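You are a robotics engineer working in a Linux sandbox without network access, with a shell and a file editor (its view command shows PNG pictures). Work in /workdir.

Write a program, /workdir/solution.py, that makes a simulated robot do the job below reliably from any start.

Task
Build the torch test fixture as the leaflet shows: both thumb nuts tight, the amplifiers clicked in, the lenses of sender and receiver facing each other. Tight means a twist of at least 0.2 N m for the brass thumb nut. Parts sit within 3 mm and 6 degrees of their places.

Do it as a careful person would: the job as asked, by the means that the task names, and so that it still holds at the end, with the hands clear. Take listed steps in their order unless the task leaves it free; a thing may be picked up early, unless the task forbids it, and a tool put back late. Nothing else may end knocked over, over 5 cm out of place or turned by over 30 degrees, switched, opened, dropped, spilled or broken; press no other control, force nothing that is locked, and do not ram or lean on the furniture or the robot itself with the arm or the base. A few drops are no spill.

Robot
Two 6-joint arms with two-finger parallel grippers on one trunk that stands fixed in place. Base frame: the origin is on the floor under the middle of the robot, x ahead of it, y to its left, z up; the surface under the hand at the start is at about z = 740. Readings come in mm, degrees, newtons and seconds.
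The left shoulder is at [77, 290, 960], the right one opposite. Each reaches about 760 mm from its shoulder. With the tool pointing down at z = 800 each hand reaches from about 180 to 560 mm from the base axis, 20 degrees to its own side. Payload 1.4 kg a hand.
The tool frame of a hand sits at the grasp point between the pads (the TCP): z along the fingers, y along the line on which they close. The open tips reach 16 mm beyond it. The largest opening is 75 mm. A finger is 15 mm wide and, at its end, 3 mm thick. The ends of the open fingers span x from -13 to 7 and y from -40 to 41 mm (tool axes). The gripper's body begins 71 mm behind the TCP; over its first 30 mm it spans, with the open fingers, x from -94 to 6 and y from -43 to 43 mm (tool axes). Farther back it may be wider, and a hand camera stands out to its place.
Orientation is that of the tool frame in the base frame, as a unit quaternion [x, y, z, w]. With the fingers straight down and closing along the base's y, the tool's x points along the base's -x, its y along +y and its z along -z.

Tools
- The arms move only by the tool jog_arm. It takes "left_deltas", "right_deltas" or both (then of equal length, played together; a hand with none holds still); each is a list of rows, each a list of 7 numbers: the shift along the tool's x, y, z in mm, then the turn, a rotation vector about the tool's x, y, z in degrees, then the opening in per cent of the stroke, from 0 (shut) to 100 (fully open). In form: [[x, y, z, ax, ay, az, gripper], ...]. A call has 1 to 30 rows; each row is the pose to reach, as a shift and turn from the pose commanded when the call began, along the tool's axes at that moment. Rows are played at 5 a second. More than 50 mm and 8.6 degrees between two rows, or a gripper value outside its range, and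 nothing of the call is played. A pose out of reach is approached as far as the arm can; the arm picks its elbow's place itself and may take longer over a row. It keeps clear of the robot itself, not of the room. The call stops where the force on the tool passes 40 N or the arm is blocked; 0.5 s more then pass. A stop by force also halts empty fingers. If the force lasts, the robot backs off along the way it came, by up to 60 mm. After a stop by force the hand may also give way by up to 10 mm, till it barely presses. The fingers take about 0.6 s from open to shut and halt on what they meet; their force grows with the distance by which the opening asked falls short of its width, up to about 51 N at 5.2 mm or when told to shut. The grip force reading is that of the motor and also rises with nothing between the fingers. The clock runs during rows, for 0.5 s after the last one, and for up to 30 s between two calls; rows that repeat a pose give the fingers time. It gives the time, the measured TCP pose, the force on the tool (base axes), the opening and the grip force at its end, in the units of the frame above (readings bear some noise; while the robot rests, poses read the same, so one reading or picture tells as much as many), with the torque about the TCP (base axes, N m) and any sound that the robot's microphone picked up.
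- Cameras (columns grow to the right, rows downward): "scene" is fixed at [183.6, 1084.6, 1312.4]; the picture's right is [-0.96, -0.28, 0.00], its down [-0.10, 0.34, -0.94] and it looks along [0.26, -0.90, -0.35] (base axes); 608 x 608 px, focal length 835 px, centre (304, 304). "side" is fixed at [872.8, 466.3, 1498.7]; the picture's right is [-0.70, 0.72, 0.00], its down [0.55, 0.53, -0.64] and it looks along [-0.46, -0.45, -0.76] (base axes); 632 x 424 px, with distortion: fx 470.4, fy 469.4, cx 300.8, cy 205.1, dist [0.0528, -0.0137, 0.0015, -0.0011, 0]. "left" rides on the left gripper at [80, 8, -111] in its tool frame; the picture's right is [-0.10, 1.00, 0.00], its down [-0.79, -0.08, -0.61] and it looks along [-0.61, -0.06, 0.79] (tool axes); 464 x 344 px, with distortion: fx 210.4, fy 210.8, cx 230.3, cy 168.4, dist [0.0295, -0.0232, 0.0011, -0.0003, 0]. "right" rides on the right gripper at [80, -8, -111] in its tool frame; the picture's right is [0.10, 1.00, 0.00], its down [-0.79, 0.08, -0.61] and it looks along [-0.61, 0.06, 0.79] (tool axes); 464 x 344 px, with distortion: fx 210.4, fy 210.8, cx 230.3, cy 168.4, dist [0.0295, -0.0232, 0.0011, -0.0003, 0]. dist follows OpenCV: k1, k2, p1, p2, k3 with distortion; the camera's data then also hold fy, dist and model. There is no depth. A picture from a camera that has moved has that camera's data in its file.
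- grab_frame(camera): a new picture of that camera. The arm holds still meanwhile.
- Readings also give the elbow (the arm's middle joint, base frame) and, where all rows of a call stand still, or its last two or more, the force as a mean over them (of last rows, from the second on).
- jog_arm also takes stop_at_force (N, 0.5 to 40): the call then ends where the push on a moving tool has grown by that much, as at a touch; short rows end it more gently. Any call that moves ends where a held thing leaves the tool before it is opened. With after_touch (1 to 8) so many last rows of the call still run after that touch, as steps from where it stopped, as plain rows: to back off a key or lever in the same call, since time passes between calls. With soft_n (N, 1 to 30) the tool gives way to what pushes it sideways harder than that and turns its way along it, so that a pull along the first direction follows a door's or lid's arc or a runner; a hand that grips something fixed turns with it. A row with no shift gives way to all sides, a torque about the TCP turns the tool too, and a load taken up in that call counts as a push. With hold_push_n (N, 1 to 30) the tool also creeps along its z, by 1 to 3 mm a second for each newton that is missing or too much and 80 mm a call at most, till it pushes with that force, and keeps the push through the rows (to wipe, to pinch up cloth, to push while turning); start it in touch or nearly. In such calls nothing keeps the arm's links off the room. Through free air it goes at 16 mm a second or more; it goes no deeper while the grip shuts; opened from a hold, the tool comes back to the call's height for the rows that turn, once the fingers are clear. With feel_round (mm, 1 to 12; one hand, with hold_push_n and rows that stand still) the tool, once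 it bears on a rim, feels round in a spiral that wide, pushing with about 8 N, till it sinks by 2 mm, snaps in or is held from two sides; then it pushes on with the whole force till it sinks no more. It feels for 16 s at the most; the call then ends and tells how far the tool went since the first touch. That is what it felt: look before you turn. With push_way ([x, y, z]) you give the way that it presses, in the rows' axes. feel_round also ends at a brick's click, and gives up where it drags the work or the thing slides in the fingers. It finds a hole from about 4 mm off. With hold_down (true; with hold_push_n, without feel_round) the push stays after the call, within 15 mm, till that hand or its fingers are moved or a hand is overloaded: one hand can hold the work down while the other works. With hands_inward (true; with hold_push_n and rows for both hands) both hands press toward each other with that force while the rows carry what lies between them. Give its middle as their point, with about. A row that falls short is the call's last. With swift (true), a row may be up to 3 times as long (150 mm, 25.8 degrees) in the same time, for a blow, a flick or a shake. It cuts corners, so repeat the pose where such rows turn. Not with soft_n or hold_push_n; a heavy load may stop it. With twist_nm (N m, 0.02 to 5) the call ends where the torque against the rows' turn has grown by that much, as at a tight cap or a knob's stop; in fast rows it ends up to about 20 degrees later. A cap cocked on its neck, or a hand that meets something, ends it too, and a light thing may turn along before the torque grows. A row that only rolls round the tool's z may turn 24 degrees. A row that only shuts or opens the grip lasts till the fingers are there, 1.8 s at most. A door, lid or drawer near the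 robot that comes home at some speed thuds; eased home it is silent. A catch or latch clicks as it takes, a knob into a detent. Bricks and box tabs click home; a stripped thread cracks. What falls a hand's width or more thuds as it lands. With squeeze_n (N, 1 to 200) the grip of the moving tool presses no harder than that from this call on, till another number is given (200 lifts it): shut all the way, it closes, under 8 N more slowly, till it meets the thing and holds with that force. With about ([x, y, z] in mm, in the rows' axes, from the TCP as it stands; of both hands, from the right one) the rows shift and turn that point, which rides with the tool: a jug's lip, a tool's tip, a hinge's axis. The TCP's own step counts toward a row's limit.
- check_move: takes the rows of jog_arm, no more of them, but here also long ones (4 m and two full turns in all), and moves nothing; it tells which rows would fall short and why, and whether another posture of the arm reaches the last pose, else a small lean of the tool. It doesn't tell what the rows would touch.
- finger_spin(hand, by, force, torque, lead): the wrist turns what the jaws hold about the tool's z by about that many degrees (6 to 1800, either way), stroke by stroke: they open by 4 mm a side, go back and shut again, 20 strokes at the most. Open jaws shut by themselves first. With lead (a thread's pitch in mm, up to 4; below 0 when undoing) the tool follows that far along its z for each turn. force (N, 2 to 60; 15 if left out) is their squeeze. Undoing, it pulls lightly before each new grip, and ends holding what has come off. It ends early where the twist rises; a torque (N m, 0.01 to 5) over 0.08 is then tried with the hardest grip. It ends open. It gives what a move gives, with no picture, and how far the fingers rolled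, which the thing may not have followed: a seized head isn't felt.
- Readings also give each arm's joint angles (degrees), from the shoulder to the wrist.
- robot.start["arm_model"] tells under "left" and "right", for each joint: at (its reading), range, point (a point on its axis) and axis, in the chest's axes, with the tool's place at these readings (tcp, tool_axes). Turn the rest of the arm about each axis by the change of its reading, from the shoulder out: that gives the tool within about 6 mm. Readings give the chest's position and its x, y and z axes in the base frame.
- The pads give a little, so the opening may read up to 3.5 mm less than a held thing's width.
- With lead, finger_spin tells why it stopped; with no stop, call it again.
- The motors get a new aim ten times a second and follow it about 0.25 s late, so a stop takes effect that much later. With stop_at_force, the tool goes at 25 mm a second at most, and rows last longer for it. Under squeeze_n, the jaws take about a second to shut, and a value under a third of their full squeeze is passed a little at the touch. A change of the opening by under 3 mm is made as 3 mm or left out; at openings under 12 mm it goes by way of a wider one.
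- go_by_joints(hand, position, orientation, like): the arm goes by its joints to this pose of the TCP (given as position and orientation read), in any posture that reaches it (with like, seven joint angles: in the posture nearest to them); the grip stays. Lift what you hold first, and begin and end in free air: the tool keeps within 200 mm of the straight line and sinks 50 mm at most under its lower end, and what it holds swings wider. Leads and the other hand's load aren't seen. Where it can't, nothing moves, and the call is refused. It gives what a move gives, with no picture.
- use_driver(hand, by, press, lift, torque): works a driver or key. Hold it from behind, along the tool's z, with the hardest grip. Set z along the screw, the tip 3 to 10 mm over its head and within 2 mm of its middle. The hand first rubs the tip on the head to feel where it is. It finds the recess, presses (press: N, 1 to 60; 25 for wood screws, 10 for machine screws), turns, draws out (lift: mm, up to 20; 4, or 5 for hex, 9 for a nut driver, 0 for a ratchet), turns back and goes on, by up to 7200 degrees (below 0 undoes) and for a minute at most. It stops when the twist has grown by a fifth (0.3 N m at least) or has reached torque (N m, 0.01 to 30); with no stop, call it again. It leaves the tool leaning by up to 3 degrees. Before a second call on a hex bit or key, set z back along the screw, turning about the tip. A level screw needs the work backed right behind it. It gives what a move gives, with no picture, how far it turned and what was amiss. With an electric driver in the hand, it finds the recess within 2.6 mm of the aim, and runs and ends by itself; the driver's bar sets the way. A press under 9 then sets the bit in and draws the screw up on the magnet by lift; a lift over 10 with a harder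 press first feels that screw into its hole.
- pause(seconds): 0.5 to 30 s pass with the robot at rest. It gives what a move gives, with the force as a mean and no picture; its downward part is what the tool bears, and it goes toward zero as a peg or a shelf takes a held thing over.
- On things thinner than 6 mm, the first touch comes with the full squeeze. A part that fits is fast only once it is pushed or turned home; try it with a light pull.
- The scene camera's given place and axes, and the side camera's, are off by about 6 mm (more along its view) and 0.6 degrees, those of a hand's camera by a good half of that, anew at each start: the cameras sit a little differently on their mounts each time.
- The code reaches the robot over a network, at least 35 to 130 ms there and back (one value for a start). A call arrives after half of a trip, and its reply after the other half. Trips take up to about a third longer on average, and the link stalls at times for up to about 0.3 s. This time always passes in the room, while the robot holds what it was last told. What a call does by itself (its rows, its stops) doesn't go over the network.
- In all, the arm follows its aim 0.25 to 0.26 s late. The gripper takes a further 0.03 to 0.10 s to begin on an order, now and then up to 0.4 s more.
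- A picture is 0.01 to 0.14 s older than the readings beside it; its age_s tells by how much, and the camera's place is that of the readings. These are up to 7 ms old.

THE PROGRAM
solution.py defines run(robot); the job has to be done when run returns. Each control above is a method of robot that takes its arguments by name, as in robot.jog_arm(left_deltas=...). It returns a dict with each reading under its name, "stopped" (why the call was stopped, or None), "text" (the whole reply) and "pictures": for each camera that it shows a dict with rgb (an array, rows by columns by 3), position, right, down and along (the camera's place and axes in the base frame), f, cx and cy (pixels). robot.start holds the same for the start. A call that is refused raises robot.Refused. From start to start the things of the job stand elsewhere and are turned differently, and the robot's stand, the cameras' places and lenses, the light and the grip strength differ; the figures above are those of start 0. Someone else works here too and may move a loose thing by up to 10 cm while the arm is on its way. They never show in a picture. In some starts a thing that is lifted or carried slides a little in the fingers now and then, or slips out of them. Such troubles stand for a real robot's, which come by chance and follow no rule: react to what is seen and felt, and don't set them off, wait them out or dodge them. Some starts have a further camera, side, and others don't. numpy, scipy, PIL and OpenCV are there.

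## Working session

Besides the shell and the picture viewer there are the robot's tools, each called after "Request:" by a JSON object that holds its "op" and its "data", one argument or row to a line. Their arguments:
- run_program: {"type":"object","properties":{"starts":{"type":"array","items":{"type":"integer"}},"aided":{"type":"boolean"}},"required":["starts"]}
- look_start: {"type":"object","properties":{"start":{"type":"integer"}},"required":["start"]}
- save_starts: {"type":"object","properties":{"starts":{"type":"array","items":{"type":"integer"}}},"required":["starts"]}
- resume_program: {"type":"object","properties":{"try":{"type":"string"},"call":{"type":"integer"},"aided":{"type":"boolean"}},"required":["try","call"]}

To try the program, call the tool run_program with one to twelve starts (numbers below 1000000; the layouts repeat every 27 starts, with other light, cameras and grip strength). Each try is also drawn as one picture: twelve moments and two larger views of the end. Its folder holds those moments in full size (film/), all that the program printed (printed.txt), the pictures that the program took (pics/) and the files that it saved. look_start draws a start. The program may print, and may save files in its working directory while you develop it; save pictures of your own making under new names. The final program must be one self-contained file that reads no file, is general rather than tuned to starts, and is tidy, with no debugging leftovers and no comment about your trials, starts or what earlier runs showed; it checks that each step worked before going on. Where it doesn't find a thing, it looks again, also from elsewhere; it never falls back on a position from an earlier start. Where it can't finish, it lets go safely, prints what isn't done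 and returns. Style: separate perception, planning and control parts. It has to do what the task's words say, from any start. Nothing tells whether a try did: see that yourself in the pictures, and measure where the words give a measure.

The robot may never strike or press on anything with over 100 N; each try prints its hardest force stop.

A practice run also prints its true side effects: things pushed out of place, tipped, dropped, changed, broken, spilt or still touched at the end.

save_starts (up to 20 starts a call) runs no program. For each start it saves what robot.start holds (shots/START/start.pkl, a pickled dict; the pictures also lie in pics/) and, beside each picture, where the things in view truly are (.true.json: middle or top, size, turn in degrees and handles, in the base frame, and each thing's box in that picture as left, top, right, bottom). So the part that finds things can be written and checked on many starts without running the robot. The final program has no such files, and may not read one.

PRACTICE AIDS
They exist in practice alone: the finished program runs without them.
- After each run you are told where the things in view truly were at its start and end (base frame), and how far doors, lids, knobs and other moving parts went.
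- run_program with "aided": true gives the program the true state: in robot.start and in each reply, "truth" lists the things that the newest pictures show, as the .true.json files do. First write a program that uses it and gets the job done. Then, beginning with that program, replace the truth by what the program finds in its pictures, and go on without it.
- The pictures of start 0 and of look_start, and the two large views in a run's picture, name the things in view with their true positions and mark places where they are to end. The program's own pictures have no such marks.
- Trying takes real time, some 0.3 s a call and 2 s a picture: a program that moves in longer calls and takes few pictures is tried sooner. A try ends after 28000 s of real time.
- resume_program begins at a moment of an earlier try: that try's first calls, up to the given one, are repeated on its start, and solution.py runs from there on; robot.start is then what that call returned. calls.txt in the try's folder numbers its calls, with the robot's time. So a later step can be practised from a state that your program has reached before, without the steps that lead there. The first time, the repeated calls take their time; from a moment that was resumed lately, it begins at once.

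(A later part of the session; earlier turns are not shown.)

View /workdir/runs/016_start3/film.png

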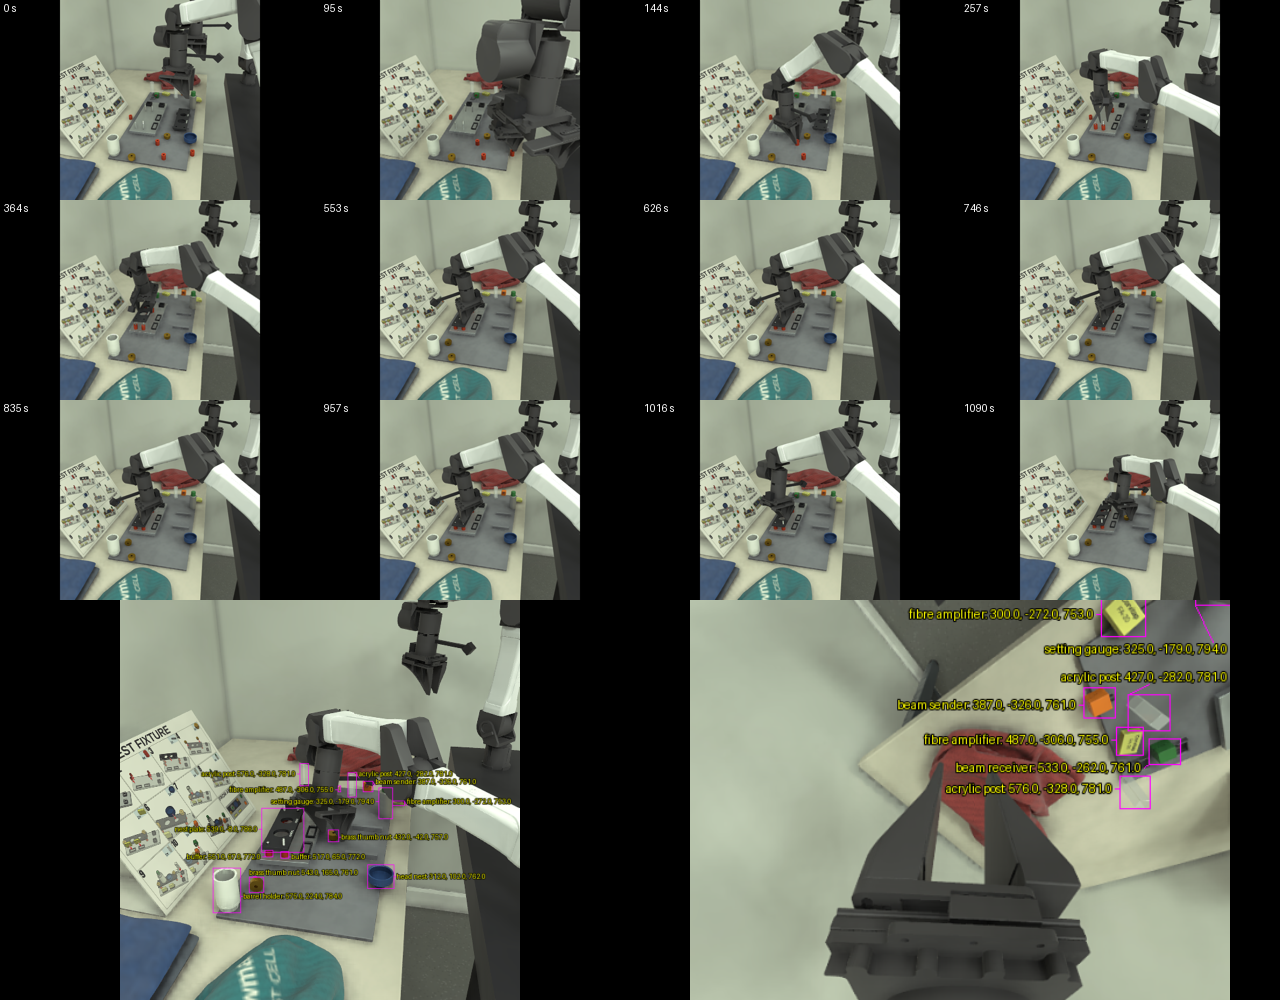

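```bash
cd /workdir && ls -la . src dev && wc -l src/*.py dev/*.py && cat src/0_head.py src/a_geometry.py
```

```text
.:
total 128
drwxr-xr-x 10 agent agent  4096 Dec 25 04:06 .
drwxr-xr-x 22 root  root   4096 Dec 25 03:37 ..
drwxr-xr-x  2 agent agent  4096 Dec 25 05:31 __pycache__
drwxr-xr-x  2 agent agent  4096 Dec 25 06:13 dev
drwxr-xr-x  2 agent agent  4096 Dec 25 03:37 pics
drwxr-xr-x 29 agent agent  4096 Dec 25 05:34 runs
drwxr-xr-x 29 agent agent  4096 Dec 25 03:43 shots
-rw-r--r--  1 agent agent 76973 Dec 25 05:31 solution.py
drwxr-xr-x  2 agent agent  4096 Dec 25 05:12 src
drwxr-xr-x  3 agent agent  4096 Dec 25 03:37 start0
-rw-r--r--  1 agent agent   544 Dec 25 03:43 tab.py
drwxr-xr-x  2 agent agent  4096 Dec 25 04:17 v

dev:
total 634496
drwxr-xr-x  2 agent agent      4096 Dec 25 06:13 .
drwxr-xr-x 10 agent agent      4096 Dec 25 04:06 ..
-rw-r--r--  1 agent agent 127706992 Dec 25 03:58 V.pkl
-rw-r--r--  1 agent agent  67555688 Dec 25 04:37 V1.pkl
-rw-r--r--  1 agent agent  65303783 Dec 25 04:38 V11.pkl
-rw-r--r--  1 agent agent  65303901 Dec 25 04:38 V12.pkl
-rw-r--r--  1 agent agent  65303806 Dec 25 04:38 V19.pkl
-rw-r--r--  1 agent agent 127707026 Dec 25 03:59 V2.pkl
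-rw-r--r--  1 agent agent  65303738 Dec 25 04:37 V6.pkl
-rw-r--r--  1 agent agent  65303774 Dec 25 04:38 V7.pkl
-rw-r--r--  1 agent agent      1366 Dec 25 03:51 a1.py
-rw-r--r--  1 agent agent      2782 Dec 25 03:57 a2.py
-rw-r--r--  1 agent agent      2409 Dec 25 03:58 a3.py
-rw-r--r--  1 agent agent       293 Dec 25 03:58 a4.py
-rw-r--r--  1 agent agent      1271 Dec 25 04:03 a5.py
-rw-r--r--  1 agent agent      2552 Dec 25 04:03 a6.py
-rw-r--r--  1 agent agent      1491 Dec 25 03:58 ba.py
-rw-r--r--  1 agent agent      3904 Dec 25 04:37 ba2.py
-rw-r--r--  1 agent agent     65586 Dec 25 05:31 built.py
-rw-r--r--  1 agent agent      1961 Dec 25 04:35 cal1.py
-rw-r--r--  1 agent agent       873 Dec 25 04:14 crops.py
-rw-r--r--  1 agent agent      1097 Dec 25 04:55 d4.py
-rw-r--r--  1 agent agent       936 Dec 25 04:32 dv.py
-rw-r--r--  1 agent agent      2441 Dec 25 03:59 e1.py
-rw-r--r--  1 agent agent      1348 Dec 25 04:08 e2.py
-rw-r--r--  1 agent agent      2189 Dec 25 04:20 e3.py
-rw-r--r--  1 agent agent      2338 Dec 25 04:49 e4.py
-rw-r--r--  1 agent agent      3622 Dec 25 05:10 e5.py
-rw-r--r--  1 agent agent      7921 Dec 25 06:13 e6.py
-rw-r--r--  1 agent agent      2041 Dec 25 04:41 fit1.py
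-rw-r--r--  1 agent agent      2882 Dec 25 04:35 fit2.py
-rw-r--r--  1 agent agent      1867 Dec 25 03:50 geo.py
-rw-r--r--  1 agent agent      3472 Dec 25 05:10 h0.py
-rwxr-xr-x  1 agent agent       164 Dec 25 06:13 lg.sh
-rw-r--r--  1 agent agent       560 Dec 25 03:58 load.py
-rw-r--r--  1 agent agent       964 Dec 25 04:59 m1.py
-rwxr-xr-x  1 agent agent       241 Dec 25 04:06 mk.sh
-rw-r--r--  1 agent agent      4573 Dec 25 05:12 mock.py
-rw-r--r--  1 agent agent      1165 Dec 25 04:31 models.py
-rw-r--r--  1 agent agent      2436 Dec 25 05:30 p1.py
-rw-r--r--  1 agent agent       731 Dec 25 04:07 plot.py
-rw-r--r--  1 agent agent      3515 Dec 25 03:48 xlib.py

src:
total 88
drwxr-xr-x  2 agent agent  4096 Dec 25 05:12 .
drwxr-xr-x 10 agent agent  4096 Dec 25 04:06 ..
-rw-r--r--  1 agent agent   224 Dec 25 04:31 0_head.py
-rw-r--r--  1 agent agent 10012 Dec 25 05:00 a_geometry.py
-rw-r--r--  1 agent agent  8072 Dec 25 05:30 b_things.py
-rw-r--r--  1 agent agent  9850 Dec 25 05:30 c_arm.py
-rw-r--r--  1 agent agent 14487 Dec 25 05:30 d_vision.py
-rw-r--r--  1 agent agent  3728 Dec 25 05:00 e_eyes.py
-rw-r--r--  1 agent agent 10307 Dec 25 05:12 f_plan.py
-rw-r--r--  1 agent agent  6670 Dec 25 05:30 g_control.py
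-rw-r--r--  1 agent agent  2218 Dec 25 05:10 h_job.py
    10 src/0_head.py
   240 src/a_geometry.py
   139 src/b_things.py
   194 src/c_arm.py
   275 src/d_vision.py
    88 src/e_eyes.py
   187 src/f_plan.py
   122 src/g_control.py
    47 src/h_job.py
    26 dev/a1.py
    35 dev/a2.py
    36 dev/a3.py
     6 dev/a4.py
    20 dev/a5.py
    38 dev/a6.py
    20 dev/ba.py
    49 dev/ba2.py
  1320 dev/built.py
    24 dev/cal1.py
    21 dev/crops.py
    18 dev/d4.py
    16 dev/dv.py
    44 dev/e1.py
    23 dev/e2.py
    37 dev/e3.py
    33 dev/e4.py
    45 dev/e5.py
   104 dev/e6.py
    31 dev/fit1.py
    37 dev/fit2.py
    30 dev/geo.py
    42 dev/h0.py
    11 dev/load.py
    20 dev/m1.py
    64 dev/mock.py
    13 dev/models.py
    37 dev/p1.py
     8 dev/plot.py
    68 dev/xlib.py
  3578 total
"""Builds the torch test fixture with two arms."""
import copy
import functools
import itertools
from dataclasses import dataclass, field, replace

import cv2
import numpy as np
from scipy.spatial.transform import Rotation

# ----------------------------------------------------------------------------
# Geometry: poses, solids and rays (mm and degrees)
# ----------------------------------------------------------------------------
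EX, EY, EZ = np.eye(3)


def unit(v):
    v = np.asarray(v, float)
    return v / np.maximum(np.linalg.norm(v, axis=-1, keepdims=True), 1e-12)


def turn(vector):
    """Rotation matrices of rotation vectors."""
    return Rotation.from_rotvec(np.array(vector, float), degrees=True).as_matrix()


def turn_vector(rotation):
    return Rotation.from_matrix(rotation).as_rotvec(degrees=True)


def about(axis, angle):
    """Rotation matrices about a coordinate axis (0, 1 or 2)."""
    angle = np.radians(angle)
    i, j = (axis + 1) % 3, (axis + 2) % 3
    r = np.zeros(np.shape(angle) + (3, 3))
    r[..., axis, axis] = 1
    r[..., i, i] = r[..., j, j] = np.cos(angle)
    r[..., j, i] = np.sin(angle)
    r[..., i, j] = -np.sin(angle)
    return r


def pose(position=(0, 0, 0), rotation=np.eye(3)):
    position, rotation = np.asarray(position, float), np.asarray(rotation, float)
    t = np.zeros(np.broadcast_shapes(position.shape[:-1], rotation.shape[:-2]) + (4, 4))
    t[..., :3, :3], t[..., :3, 3], t[..., 3, 3] = rotation, position, 1
    return t


def inverse(t):
    back = np.swapaxes(t[..., :3, :3], -1, -2)
    return pose(-(back @ t[..., :3, 3:])[..., 0], back)


def apply(t, points):
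    return np.asarray(points, float) @ np.swapaxes(t[..., :3, :3], -1, -2) + (
        t[:3, 3] if t.ndim == 2 else t[..., None, :3, 3])


def shifted(t, shift):
    out = np.array(t)
    out[..., :3, 3] += shift
    return out


def nudged(t, twist):
    """A pose shifted by twist[:3] and turned about its own origin by twist[3:], in outer axes."""
    twist = np.asarray(twist, float)
    return pose(t[..., :3, 3] + twist[..., :3], turn(twist[..., 3:]) @ t[..., :3, :3])


def twist_between(a, b):
    rotation = b[..., :3, :3] @ np.swapaxes(a[..., :3, :3], -1, -2)
    return np.concatenate([b[..., :3, 3] - a[..., :3, 3], turn_vector(rotation)], -1)


def carry_over(offset):
    """Takes a twist about one point to the same twist about a point that lies offset from it."""
    matrix = np.eye(6)
    matrix[:3, 3:] = np.radians(np.cross(np.eye(3), offset)).T
    return matrix


def doubt_of(shift, rotation, axes=np.eye(3)):
    """The covariance of a twist, from its deviations along and about the given axes."""
    both = np.kron(np.eye(2), axes) * np.r_[np.ones(3) * shift, np.ones(3) * rotation]
    return both @ both.T


def angle_between(a, b):
    return np.degrees(np.arccos(np.clip(np.sum(unit(a) * unit(b), -1), -1, 1)))


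def swing(a, b):
    """The smallest rotation that takes direction a to direction b."""
    axis = np.cross(a, b)
    if np.linalg.norm(axis) < 1e-9:
        axis = np.cross(a, EX if abs(a[0]) < 0.9 else EY)
    return turn(unit(axis) * angle_between(a, b))


class Shape:
    """A union of boxes and cylinders, each of one material."""

    FIELDS = ("round", "axes", "centre", "half", "material")

    def __init__(self, *arrays):
        self.round, self.axes, self.centre, self.half, self.material = arrays

    def __len__(self):
        return len(self.round)

    def __add__(self, other):
        return Shape(*(np.concatenate([getattr(self, f), getattr(other, f)]) for f in self.FIELDS))

    def __getitem__(self, which):
        return Shape(*(getattr(self, f)[which] for f in self.FIELDS))

    def at(self, t):
        return Shape(self.round, t[:3, :3] @ self.axes, apply(t, self.centre), self.half, self.material)

    def cast(self, origin, rays):
        """Distance to, and index of, the first solid on each unit ray (inf and -1 for none)."""
        offset = self.centre - origin
        miss = np.sum(offset ** 2, 1) - (rays @ offset.T) ** 2
        ray, solid = np.nonzero(miss < np.sum(self.half ** 2, 1))
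        o = -np.einsum("mi,mij->mj", offset, self.axes)[solid]
        d = np.einsum("ni,nij->nj", rays[ray], self.axes[solid])
        d[np.abs(d) < 1e-9] = 1e-9
        half = self.half[solid]
        near, far = (-np.sign(d) * half - o) / d, (np.sign(d) * half - o) / d
        a = d[:, 0] ** 2 + d[:, 1] ** 2
        b = (o[:, 0] * d[:, 0] + o[:, 1] * d[:, 1]) / a
        square = b ** 2 - (o[:, 0] ** 2 + o[:, 1] ** 2 - half[:, 0] ** 2) / a
        root, curved = np.sqrt(np.abs(square)), self.round[solid]
        enter = np.where(curved, np.maximum(-b - root, near[:, 2]), near.max(1))
        leave = np.where(curved, np.minimum(-b + root, far[:, 2]), far.min(1))
        hits = np.flatnonzero((enter < leave) & (enter > 0) & (~curved | (square > 0)))
        hits = hits[np.argsort(-enter[hits])]
        depth, index = np.full(len(rays), np.inf), np.full(len(rays), -1)
        depth[ray[hits]], index[ray[hits]] = enter[hits], solid[hits]
        return depth, index

    def distance(self, points, limit=60.0):
        """Signed distance from each point to the shape, up to a limit."""
        flat = points.reshape(-1, 3)
        best = np.full(len(flat), limit)
        for curved, axes, centre, half in zip(self.round, self.axes, self.centre, self.half):
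            reach = np.abs(axes) @ half + limit
            near = np.flatnonzero(np.abs(flat[:, 2] - centre[2]) < reach[2])
            offset = flat[near] - centre
            close = (np.abs(offset[:, 0]) < reach[0]) & (np.abs(offset[:, 1]) < reach[1])
            near, local = near[close], np.abs(offset[close] @ axes)
            if curved:
                local[:, 0], local[:, 1] = np.hypot(local[:, 0], local[:, 1]), -1e3
            out = local - half
            gap = np.sqrt(np.sum(np.maximum(out, 0) ** 2, 1)) + np.minimum(out.max(1, initial=-1e3), 0)
            best[near] = np.minimum(best[near], gap)
        return best.reshape(points.shape[:-1])

    def lowest(self):
        upward = np.abs(self.axes[:, 2]) * self.half
        drop = np.where(self.round, np.hypot(upward[:, 0], upward[:, 1]) + upward[:, 2], upward.sum(1))
        return np.min(self.centre[:, 2] - drop)

    def skin(self, rings=3):
        """Points on rings round each solid."""
        angle = np.radians(np.arange(0, 360, 45))
        circle = np.c_[np.cos(angle), np.sin(angle)]
        points = []
        for curved, axes, centre, half in zip(self.round, self.axes, self.centre, self.half):
            ring = circle if curved else np.round(circle)
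            local = [np.c_[ring, np.full(len(ring), z)] for z in np.linspace(-1, 1, rings)]
            points.append(np.concatenate(local) * half @ axes.T + centre)
        return np.concatenate(points)

    def outline(self, eye, spacing):
        """Points, tangents and solid indices along all that could be an edge when seen from eye.

        The spacing is an angle in radians."""
        points, tangents, owners = [], [], []
        for i, (curved, axes, centre, half) in enumerate(zip(self.round, self.axes, self.centre, self.half)):
            local_eye = (eye - centre) @ axes
            step = spacing * max(np.linalg.norm(local_eye), 100.0)
            p, t = (rim_lines if curved else box_lines)(half, local_eye, step)
            points.append(p @ axes.T + centre)
            tangents.append(t @ axes.T)
            owners.append(np.full(len(p), i))
        return np.concatenate(points), np.concatenate(tangents), np.concatenate(owners)


def spread(half_length, step):
    count = int(2 * half_length / step + 0.4)
    return (np.arange(count) - (count - 1) / 2) * (2 * half_length / (count + 0.6))


def box_lines(half, eye, step):
    points, tangents = [np.zeros((0, 3))], [np.zeros((0, 3))]
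    for axis in range(3):
        i, j = (axis + 1) % 3, (axis + 2) % 3
        along = spread(half[axis], step)
        for a, b in ((1, 1), (1, -1), (-1, 1), (-1, -1)):
            if (a * eye[i] > half[i]) != (b * eye[j] > half[j]):
                p = np.empty((len(along), 3))
                p[:, axis], p[:, i], p[:, j] = along, a * half[i], b * half[j]
                points.append(p)
                tangents.append(np.tile(np.eye(3)[axis], (len(p), 1)))
    return np.concatenate(points), np.concatenate(tangents)


def rim_lines(half, eye, step):
    radius, height = half[0], half[2]
    angle = np.linspace(0, 2 * np.pi, max(int(2 * np.pi * radius / step), 6), endpoint=False)
    out = np.c_[np.cos(angle), np.sin(angle), 0 * angle]
    facing = out @ eye > radius
    points, tangents = [], []
    for end in (1, -1):
        rim = out[facing != (end * eye[2] > height)]
        points.append(rim * radius + EZ * end * height)
        tangents.append(np.c_[-rim[:, 1], rim[:, 0], rim[:, 2]])
    away = np.hypot(eye[0], eye[1])
    for side in (1, -1) if away > radius * 1.05 else ():
        a = np.arctan2(eye[1], eye[0]) + side * np.arccos(radius / away)
        along = spread(height, step)
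        points.append(np.outer(along, EZ) + [radius * np.cos(a), radius * np.sin(a), 0])
        tangents.append(np.tile(EZ, (len(along), 1)))
    return np.concatenate(points), np.concatenate(tangents)


def solid(curved, centre, half, material, axes=np.eye(3)):
    return Shape(np.array([curved]), np.array([axes], float), np.array([centre], float),
                 np.array([half], float), np.array([MATERIAL[material]]))


def box(x, y, length, width, low, high, material):
    return solid(False, (x, y, (low + high) / 2), (length / 2, width / 2, (high - low) / 2), material)


def cylinder(x, y, diameter, low, high, material):
    return solid(True, (x, y, (low + high) / 2), (diameter / 2, diameter / 2, (high - low) / 2), material)


def frame(x, y, length, width, wall, low, high, material):
    """Four walls round an opening of the given length and width."""
    return union([box(x + s * (length + wall) / 2, y, wall, width + 2 * wall, low, high, material) for s in (1, -1)]
                 + [box(x, y + s * (width + wall) / 2, length + 2 * wall, wall, low, high, material) for s in (1, -1)])


def union(shapes):
    return functools.reduce(Shape.__add__, shapes)
```

```bash
cd /workdir && cat src/b_things.py src/c_arm.py
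```

```text
# ----------------------------------------------------------------------------
# The things of the job, in the fixture's frame: origin under the middle of the base, x away from the robot
# ----------------------------------------------------------------------------
COLOURS = dict(room=(0, 0, 0), table=(190, 190, 165), mat=(105, 105, 110), cradle=(105, 105, 110),
               base=(155, 160, 160), black=(45, 45, 45), plate=(60, 60, 60), hole=(20, 20, 20), steel=(170, 170, 170),
               red=(180, 55, 45), brass=(150, 115, 30), orange=(215, 115, 45), green=(60, 135, 70),
               yellow=(200, 200, 85), blue=(45, 70, 125), white=(215, 215, 210), glass=(165, 170, 180),
               bore=(100, 100, 100))
MATERIAL = {name: i for i, name in enumerate(COLOURS)}
VIVID = ("red", "brass", "orange", "green", "yellow", "blue")


def expected_step(inner, outer):
    """The colour step at an edge between two materials: weights for a signed step, or one for a step of any sign."""
    step = np.subtract(COLOURS[inner], COLOURS[outer], dtype=float)
    if inner == outer or inner == "room":
        return np.zeros(4)
    if inner in VIVID or outer in VIVID:
        return np.r_[unit(step - step.mean()) * 1.2, 0]
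    if inner == "glass":
        return np.r_[[-1.2, -0.6, 1.8] if outer == "table" else [0.5, 0.5, 0.5], 0]
    if {inner, outer} & {"steel", "white"}:
        return np.array([0, 0, 0, 0.58])
    return np.r_[unit(step) * 0.58 * (np.linalg.norm(step) > 20 and outer != "room"), 0]


CONTRAST = np.array([[expected_step(inner, outer) for outer in COLOURS] for inner in COLOURS])
TABLE_TOP, MAT_TOP, BASE_TOP = 740.0, 748.0, 762.0
SOCKETS = ((-32.8, -100.3), (33.3, -100.3))
SLOTS = ((-41.8, 15.0), (-41.8, 85.0))
SHORT_STUDS, LONG_STUDS = ((-2.0, -35.0), (32.0, 115.0)), ((-2.0, 115.0), (32.0, -35.0))
SOCKET_TOP, SLOT_TOP, SHORT_STUD_TOP, LONG_STUD_TOP = 776.1, 768.0, 793.0, 805.0
TABLE = box(250, 0, 1000, 1700, 700, TABLE_TOP, "table")
LANDMARKS = union(
    [box(-60, 0, 279.8, 579.8, TABLE_TOP, MAT_TOP, "mat"), box(0, 0, 111.9, 269.9, MAT_TOP, BASE_TOP - 0.1, "cradle"),
     box(0, 0, 112, 270, BASE_TOP - 0.1, BASE_TOP, "base")]
    + [frame(x, y, 19, 19, 4, BASE_TOP, SOCKET_TOP, "black") for x, y in SOCKETS]
    + [frame(x, y, 15, 41, 3, BASE_TOP, SLOT_TOP, "black") for x, y in SLOTS])
FITTINGS = union(
    [cylinder(x, y, 6, BASE_TOP, SHORT_STUD_TOP, "steel") for x, y in SHORT_STUDS]
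    + [cylinder(x, y, 6, BASE_TOP, LONG_STUD_TOP, "steel") for x, y in LONG_STUDS]
    + [box(39, y, 25, 25, MAT_TOP, 755, "cradle") for y in (-253, -199)]
    + [box(-150, y, 74, 10, MAT_TOP, 760, "cradle") for y in (-55, 55)])

PAD_DEPTHS = {2.0: 0.0, 7.0: 0.04, 10.0: 0.12, 12.5: 0.3}


def pinches(axes, width, centres, penalty=0.0, angles=range(0, 360, 5), depths=PAD_DEPTHS):
    """Rows of (tool pose, width, penalty) for closing along an axis of a part, with the fingers from all sides."""
    rows = []
    for axis, (centre, off_centre), angle, depth in itertools.product(axes, centres.items(), angles, depths):
        down = -EZ if abs(axis[2]) < 0.5 else EX
        rotation = np.c_[np.cross(axis, down), axis, down] @ about(1, angle)
        rows.append((pose(centre - rotation @ (-1, 0, depth), rotation), width, penalty + off_centre + depths[depth]))
    return rows


def heights(*levels):
    """Points on a part's axis to pinch at, the first being the best."""
    return {(0, 0, z): 0.06 * i for i, z in enumerate(levels)}


def turns(count, end_for_end=False):
    """The poses that leave a part looking the same."""
    spun = pose(rotation=about(2, np.arange(count) * 360 / count))
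    return np.concatenate([spun, spun @ pose(rotation=about(1, 180))]) if end_for_end else spun


class Kind:
    """A sort of part: its shape about its middle (z up as built in), its symmetries, rests and grasps."""

    def __init__(self, name, colour, shape, symmetries, downs, grasps):
        self.name, self.colour, self.shape, self.symmetries = name, colour, shape, symmetries
        self.rests = [swing(np.array(down, float), -EZ) for down in downs]
        self.grasps, self.widths, self.penalties = map(np.array, zip(*grasps))
        self.is_round = len(symmetries) >= 24
        self.bottom, self.skin = shape.lowest(), shape.skin()


def sensor(name, colour):
    lens = solid(True, (15.3, 0, 6.3), (5, 5, 3), "black", about(1, 90))
    return Kind(name, colour, box(0, 0, 24.6, 24.6, -13, 13, colour) + lens, turns(1), (-EZ, EZ, -EX, EY, -EY),
                pinches((EY, -EY), 24.6, heights(2)) + pinches((EZ, -EZ), 26, heights(0), 0.2)
                + pinches((EX, -EX), 30.6, {(3, 0, 6): 0}, 0.4))


BUFFER = Kind("buffer", "red", cylinder(0, 0, 16, -10, 10, "red") + cylinder(0, 0, 7, -10.02, 10.02, "hole"),
              turns(24, True), (-EZ, EX), pinches([EY], 16, heights(2, 5, -1)))
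PLATE = Kind("nest plate", "plate", union(
    [box(0, 0, 56, 176, -4, 4, "plate"), cylinder(0, 28, 34.6, 3, 4.02, "hole"), cylinder(0, -28, 28.6, 3, 4.02, "hole")]
    + [cylinder(x, y, 7.1, 3, 4.02, "hole") for x in (-17, 17) for y in (-75, 75)]), turns(1), [-EZ],
    pinches((EX, -EX), 56, {(0, y, 0): abs(y) / 100 for y in (0, 15, -15, 30, -30)}, 0, range(-45, 46, 5),
            {4.0: 0, 8.0: 0.05})
    + pinches((EY, -EY), 30, {(0, -1.5, 0): 0}, 1.0, range(-40, 41, 5), {9.0: 0}))
NUT = Kind("brass thumb nut", "brass", cylinder(0, 0, 26, -3, 9, "brass") + cylinder(0, 0, 16, -9, -3, "brass")
           + cylinder(0, 0, 6, -9.02, 9.02, "hole"), turns(24), (-EZ, EZ, EX), pinches([EY], 26, heights(3.5)))
AMPLIFIER = Kind("fibre amplifier", "yellow", box(0, 0, 14, 40, -13.5, 13.5, "yellow"), turns(2), (-EZ, EZ, EX),
                 pinches([EY], 40, heights(4, 0)) + pinches([EX], 14, heights(5), 0.1))
NEST = Kind("head nest", "blue", cylinder(0, 0, 50, -3, 14, "blue") + cylinder(0, 0, 27.5, -14, -3, "blue"),
            turns(24), (-EZ, EZ, EX), pinches([EY], 50, heights(6)))
HOLDER = Kind("barrel holder", "white", cylinder(0, 0, 42, -24, 36, "white") + cylinder(0, 0, 33.4, -36, -24, "white")
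              + cylinder(0, 0, 34, -24, 36.02, "bore"), turns(24), (-EZ, EZ, EX), pinches([EY], 42, heights(8, 22, -6)))
GAUGE = Kind("setting gauge", "green", cylinder(0, 0, 32.8, -46, 24, "steel") + cylinder(0, 0, 22.4, 24, 46, "green"),
             turns(24), (-EZ, EX),
             pinches([EY], 22.4, heights(37), 0.1, range(-65, 66, 5), {7.0: 0, 10.0: 0.1})
             + pinches([EY], 32.8, heights(-5, 12)))
POST = Kind("acrylic post", "glass", box(0, 0, 17.8, 17.8, -33, 33, "glass"), turns(4, True), (-EZ, EX),
            pinches([EY], 17.8, heights(10, 22, 0)))
SENDER, RECEIVER = sensor("beam sender", "orange"), sensor("beam receiver", "green")
STOCK = {BUFFER: 4, PLATE: 1, NUT: 2, AMPLIFIER: 2, NEST: 1, HOLDER: 1, GAUGE: 1, POST: 2, SENDER: 1, RECEIVER: 1}


@dataclass(eq=False)
class Seat:
    """A place of the leaflet: travel is the way from first touch to home, host the seat of the part it rests in."""
    name: str
    kind: Kind
    centre: tuple
    travel: float
    host: object = None
    yaw: float = 0.0

    @property
    def pose(self):
        return pose(self.centre, about(2, self.yaw))


def leaflet_steps():
    buffers = [Seat("buffer", BUFFER, (x, y, 772), top - BASE_TOP) for top, studs in
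               ((SHORT_STUD_TOP, SHORT_STUDS), (LONG_STUD_TOP, LONG_STUDS)) for x, y in studs]
    plate = Seat("nest plate", PLATE, (15, 40, 786), 23)
    holder = Seat("barrel holder", HOLDER, (15, 68, 814), 12, plate)
    posts = [Seat("post", POST, (x, y, 795), 14) for x, y in SOCKETS]
    return (buffers + [plate] + [Seat("thumb nut", NUT, (x, y, 799), 15) for x, y in LONG_STUDS]
            + [Seat("amplifier", AMPLIFIER, (x, y, 775.5), 6) for x, y in SLOTS]
            + [Seat("head nest", NEST, (15, 12, 793), 11, plate), holder,
               Seat("setting gauge", GAUGE, (15, 68, 836), 60, holder)] + posts
            + [Seat("sender", SENDER, (*SOCKETS[0], 828), 13, posts[0]),
               Seat("receiver", RECEIVER, (*SOCKETS[1], 828), 13, posts[1], 180)])
# ----------------------------------------------------------------------------
# The arm: six joints (yaw, shoulder, elbow, pitch, sway, roll), the same way round for both hands
# ----------------------------------------------------------------------------
HANDS = {"left": 1, "right": -1}
UPPER_ARM, FOREARM, ELBOW_BEND, WRIST_LINK = 264.0, 252.24, 13.76, 74.0
WRIST_TO_TCP = np.array([44.0, 0.0, 166.3])
JOINT_LOW = np.array([-100.0, -60, 24, -84, -84, -114])
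JOINT_HIGH = np.array([100.0, 112, 168, 85, 84, 114])
STIFFNESS = np.radians([80.0, 80, 80, 10, 10, 10])
DOWN = np.diag([-1.0, 1, -1])


def foot(hand):
    return np.array([60.0, 300.0 * HANDS[hand], 960.0])


def chain(q):
    """A point on each joint's axis, the axes, and the tool's pose, seen from the arm's foot."""
    q = np.asarray(q, float)
    yaw = about(2, q[..., 0])
    shoulder = yaw[..., 0] * 20
    elbow = shoulder + (yaw @ about(1, q[..., 1]))[..., 2] * UPPER_ARM
    pitch_point = elbow + (yaw @ about(1, q[..., 1] + q[..., 2] - ELBOW_BEND))[..., 2] * FOREARM
    pitched = yaw @ about(1, q[..., 1] + q[..., 2] + q[..., 3])
    wrist = pitch_point + pitched[..., 2] * WRIST_LINK
    tool = pitched @ about(0, q[..., 4]) @ about(2, q[..., 5])
    points = np.stack([0 * wrist, shoulder, elbow, pitch_point, wrist, wrist], -2)
    axes = np.stack([yaw[..., 2], yaw[..., 1], yaw[..., 1], yaw[..., 1], pitched[..., 0], tool[..., 2]], -2)
    return points, axes, pose(wrist + tool @ WRIST_TO_TCP, tool)


def tool_at(q):
    return chain(q)[2]


def joints_for(tool):
    """The posture for each tool pose; a pose that is too far gives a straight elbow."""
    wrist = tool[..., :3, 3] - tool[..., :3, :3] @ WRIST_TO_TCP
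    yaw = np.degrees(np.arctan2(wrist[..., 1], wrist[..., 0]))
    m = about(2, -yaw) @ tool[..., :3, :3]
    pitch = np.arctan2(m[..., 0, 2], m[..., 2, 2]) % (2 * np.pi)
    out = np.hypot(wrist[..., 0], wrist[..., 1]) - 20 - WRIST_LINK * np.sin(pitch)
    up = wrist[..., 2] - WRIST_LINK * np.cos(pitch)
    bend = np.arccos(np.clip((out ** 2 + up ** 2 - UPPER_ARM ** 2 - FOREARM ** 2) / (2 * UPPER_ARM * FOREARM), -1, 1))
    shoulder = np.degrees(np.arctan2(out, up) - np.arctan2(FOREARM * np.sin(bend), UPPER_ARM + FOREARM * np.cos(bend)))
    elbow = np.degrees(bend) + ELBOW_BEND
    return np.stack([yaw, shoulder, elbow, np.degrees(pitch) - shoulder - elbow,
                     np.degrees(np.arcsin(np.clip(-m[..., 1, 2], -1, 1))),
                     np.degrees(np.arctan2(m[..., 1, 0], m[..., 1, 1]))], -1)


def joint_room(q):
    """Degrees left to the nearest joint limit."""
    return np.minimum(q - JOINT_LOW, JOINT_HIGH - q).min(-1)


def jacobian(q, point=None):
    """Shift of a point on the tool (mm) and turn of the tool (degrees) for a degree of each joint."""
    points, axes, tool = chain(q)
    point = tool[:3, 3] if point is None else point
    return np.c_[np.radians(np.cross(axes, point - points)), axes].T


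def weight_torque(q):
    """The torque of the arm's own weight on each joint, roughly (N m)."""
    points, axes, tool = chain(q)
    centres = np.concatenate([(points[..., :4, :] + points[..., 1:5, :]) / 2,
                              apply(tool, np.array([(0, 0, 20), (3, 0, 70)]) - WRIST_TO_TCP)], -2)
    carried = np.triu(np.tile([0, 1.47, 0.98, 0.47, 0.4, 0.6], (6, 1)))
    levers = carried @ centres - carried.sum(1)[:, None] * points
    return np.sum(np.cross(levers, -0.00981 * EZ) * axes, -1)


def read_joints(hand, reply):
    """The posture from all readings of a reply together, finer than the joint readings alone."""
    angles, side = reply[hand + "_joint angles"], -HANDS[hand]
    q = np.array([side * angles[0], angles[1], angles[3], angles[4], side * (angles[5] - 90), side * angles[6]])
    points, _, tool = chain(q)
    read = pose(reply[hand + "_position"] - foot(hand), Rotation.from_quat(reply[hand + "_orientation"]).as_matrix())
    elbow = jacobian(q, points[2])[:3] * [1, 1, 0, 0, 0, 0]
    rows = np.r_[np.eye(6) / 0.04, jacobian(q) / np.repeat([0.12, 0.06], 3)[:, None], elbow / 0.3]
    errors = np.r_[np.zeros(6), twist_between(tool, read) / np.repeat([0.12, 0.06], 3),
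                   (reply[hand + "_elbow"] - foot(hand) - points[2]) / 0.3]
    return q + np.linalg.lstsq(rows, errors, rcond=None)[0]


def finger_balls():
    """Balls (x, y, z, radius) that fill a finger whose pad lies in y = 0."""
    levels, backs, thicknesses = np.array(
        [(-58, -65, 20), (-45, -42, 18), (-30, -26, 14), (-15, -17, 9), (0, -12, 5), (16, -8, 3)]).T
    balls = []
    for z in (14.7, 11, 7, 2, -4, -11, -20, -31, -44, -58):
        radius = np.interp(z, levels, thicknesses) / 2
        balls += [(x, radius, z, radius) for x in np.linspace(np.interp(z, levels, backs) + radius, 6.3 - radius, 4)]
    return np.array(balls)


FINGER = finger_balls()
PALM = np.array([(x, y, -73, 6) for x in (-88, 0) for y in (-38, -19, 0, 19, 38)]
                + [(x, y, -85, 17) for x in (-77, -44, -11) for y in (-27, 27)]
                + [(-44, 0, -112, 42), (-44, 0, -160, 42)], float)
CAMERA_ARM = np.array([(80, 8, -111, 18), (54, 6, -120, 9), (32, 4, -124, 9), (12, 2, -128, 9)], float)
RADII = np.r_[FINGER, FINGER, PALM, CAMERA_ARM][:, 3]
FINGERS = np.arange(len(RADII)) < 2 * len(FINGER)
PIECES = np.repeat(range(4), [len(FINGER), len(FINGER), len(PALM), len(CAMERA_ARM)])


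def gripper_balls(hand, opening):
    """The centres, in the tool's frame, of the balls that stand for the gripper at each opening."""
    centres = np.r_[FINGER, FINGER * (1, -1, 1, 1), PALM, CAMERA_ARM * (1, HANDS[hand], 1, 1)][:, :3]
    return centres + np.multiply.outer(np.asarray(opening) / 2, np.outer(np.array([1, -1, 0, 0])[PIECES], EY))


def drag(q):
    """The degrees by which each joint trails its aim through friction."""
    return np.array([0.35, 0.35, 0.5, 0.7, 0.85, 0.82]) + np.abs(weight_torque(q)) * (0, 0.11, 0.08, 0.5, 0, 0)


class Calibration:
    """Where a hand truly is in the fixture's frame, learnt from the places at which its camera was seen to stand."""

    OFFSET, FLEX, PLAY, STAND, MOUNT = (slice(6 * i, 6 * i + 6) for i in range(5))
    SPREAD = np.r_[[2.2] * 6, 1e-3, 0.08, 0.12, 0.4, 0.4, 1e-3, 0.15, 0.04, 0.04, 0.04, 0.1, 0.1,
                   15, 15, 5, 0.3, 0.3, 1.0, 2.5, 2.5, 2.5, 0.3, 0.3, 0.3]
    WANDER = np.array([0.12, 0.07, 0.07, 0.12, 0.12, 0.12])

    def __init__(self, stand, mount):
        self.first_stand, self.first_mount = stand, mount
        self.camera_in_tool = mount
        self.values, self.covariance = np.zeros(30), np.diag(self.SPREAD ** 2)
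        self.records, self.drift, self.anchor = [], np.zeros(6), np.zeros(6)

    @property
    def stand(self):
        return nudged(self.first_stand, self.values[self.STAND])

    @property
    def mount(self):
        return nudged(self.first_mount, self.values[self.MOUNT])

    def bend(self, torque, heading):
        return self.values[self.OFFSET] + self.values[self.FLEX] * torque + self.values[self.PLAY] * heading

    def modelled_camera(self, q, torque, heading):
        return self.stand @ tool_at(q + self.bend(torque, heading)) @ self.mount

    def camera(self, q, heading):
        nearness = np.exp(-np.sum((q - self.anchor) ** 2, -1, keepdims=True) / 25 ** 2)
        return nudged(self.modelled_camera(q, weight_torque(q), heading), self.drift * nearness)

    def tool(self, q, heading):
        return self.camera(q, heading) @ inverse(self.camera_in_tool)

    def jacobian(self, q, point):
        """The twist about a point of the fixture's frame for a degree of each joint."""
        stand = self.stand
        return np.kron(np.eye(2), stand[:3, :3]) @ jacobian(q + self.values[self.OFFSET], apply(inverse(stand), point))

    def rough_joints(self, tools):
        return joints_for(inverse(self.stand) @ tools) - self.bend(np.array([0, 8, 5, 0.5, 0, 0]), 0)

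    def joints(self, tool, heading):
        q = self.rough_joints(tool)
        for _ in range(3):
            q = q + self.rough_joints(tool) - self.rough_joints(self.tool(q, heading))
        return q

    def sensitivity(self, q, heading):
        """How the camera's pose changes with each value, and the doubt that no value explains."""
        camera = self.camera(q, heading)
        joints = self.jacobian(q, camera[:3, 3])
        slopes = np.c_[joints, joints * weight_torque(q), joints * heading,
                       carry_over(camera[:3, 3] - self.stand[:3, 3]),
                       np.kron(np.eye(2), (camera @ inverse(self.mount))[:3, :3])]
        return slopes, joints * self.WANDER ** 2 @ joints.T + doubt_of(0.3, 0.05)

    def doubt(self, q, heading):
        slopes, floor = self.sensitivity(q, heading)
        return slopes @ self.covariance @ slopes.T + floor

    def learn(self, q, heading, fit):
        slopes, floor = self.sensitivity(q, heading)
        weight = np.linalg.solve(np.eye(6) + fit.information @ floor, fit.information)
        self.records.append((q, weight_torque(q), heading, fit.pose, weight, slopes))
        postures, torques, headings, seen, weights, slopes = map(np.array, zip(*self.records))
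        for _ in range(4):
            errors = twist_between(self.modelled_camera(postures, torques, headings), seen)
            misfit = np.einsum("ni,nij,nj->n", errors, weights, errors)
            trusted = weights / (1 + misfit / max(15.0, 3 * np.median(misfit)))[:, None, None]
            weighted = np.einsum("nij,nik->njk", slopes, trusted)
            self.covariance = np.linalg.inv(np.einsum("njk,nkl->jl", weighted, slopes) + np.diag(self.SPREAD ** -2.0))
            self.values = self.values + self.covariance @ (
                np.einsum("njk,nk->j", weighted, errors) - self.values / self.SPREAD ** 2)
        self.drift, self.anchor = twist_between(self.modelled_camera(q, torques[-1], heading), fit.pose), q
```

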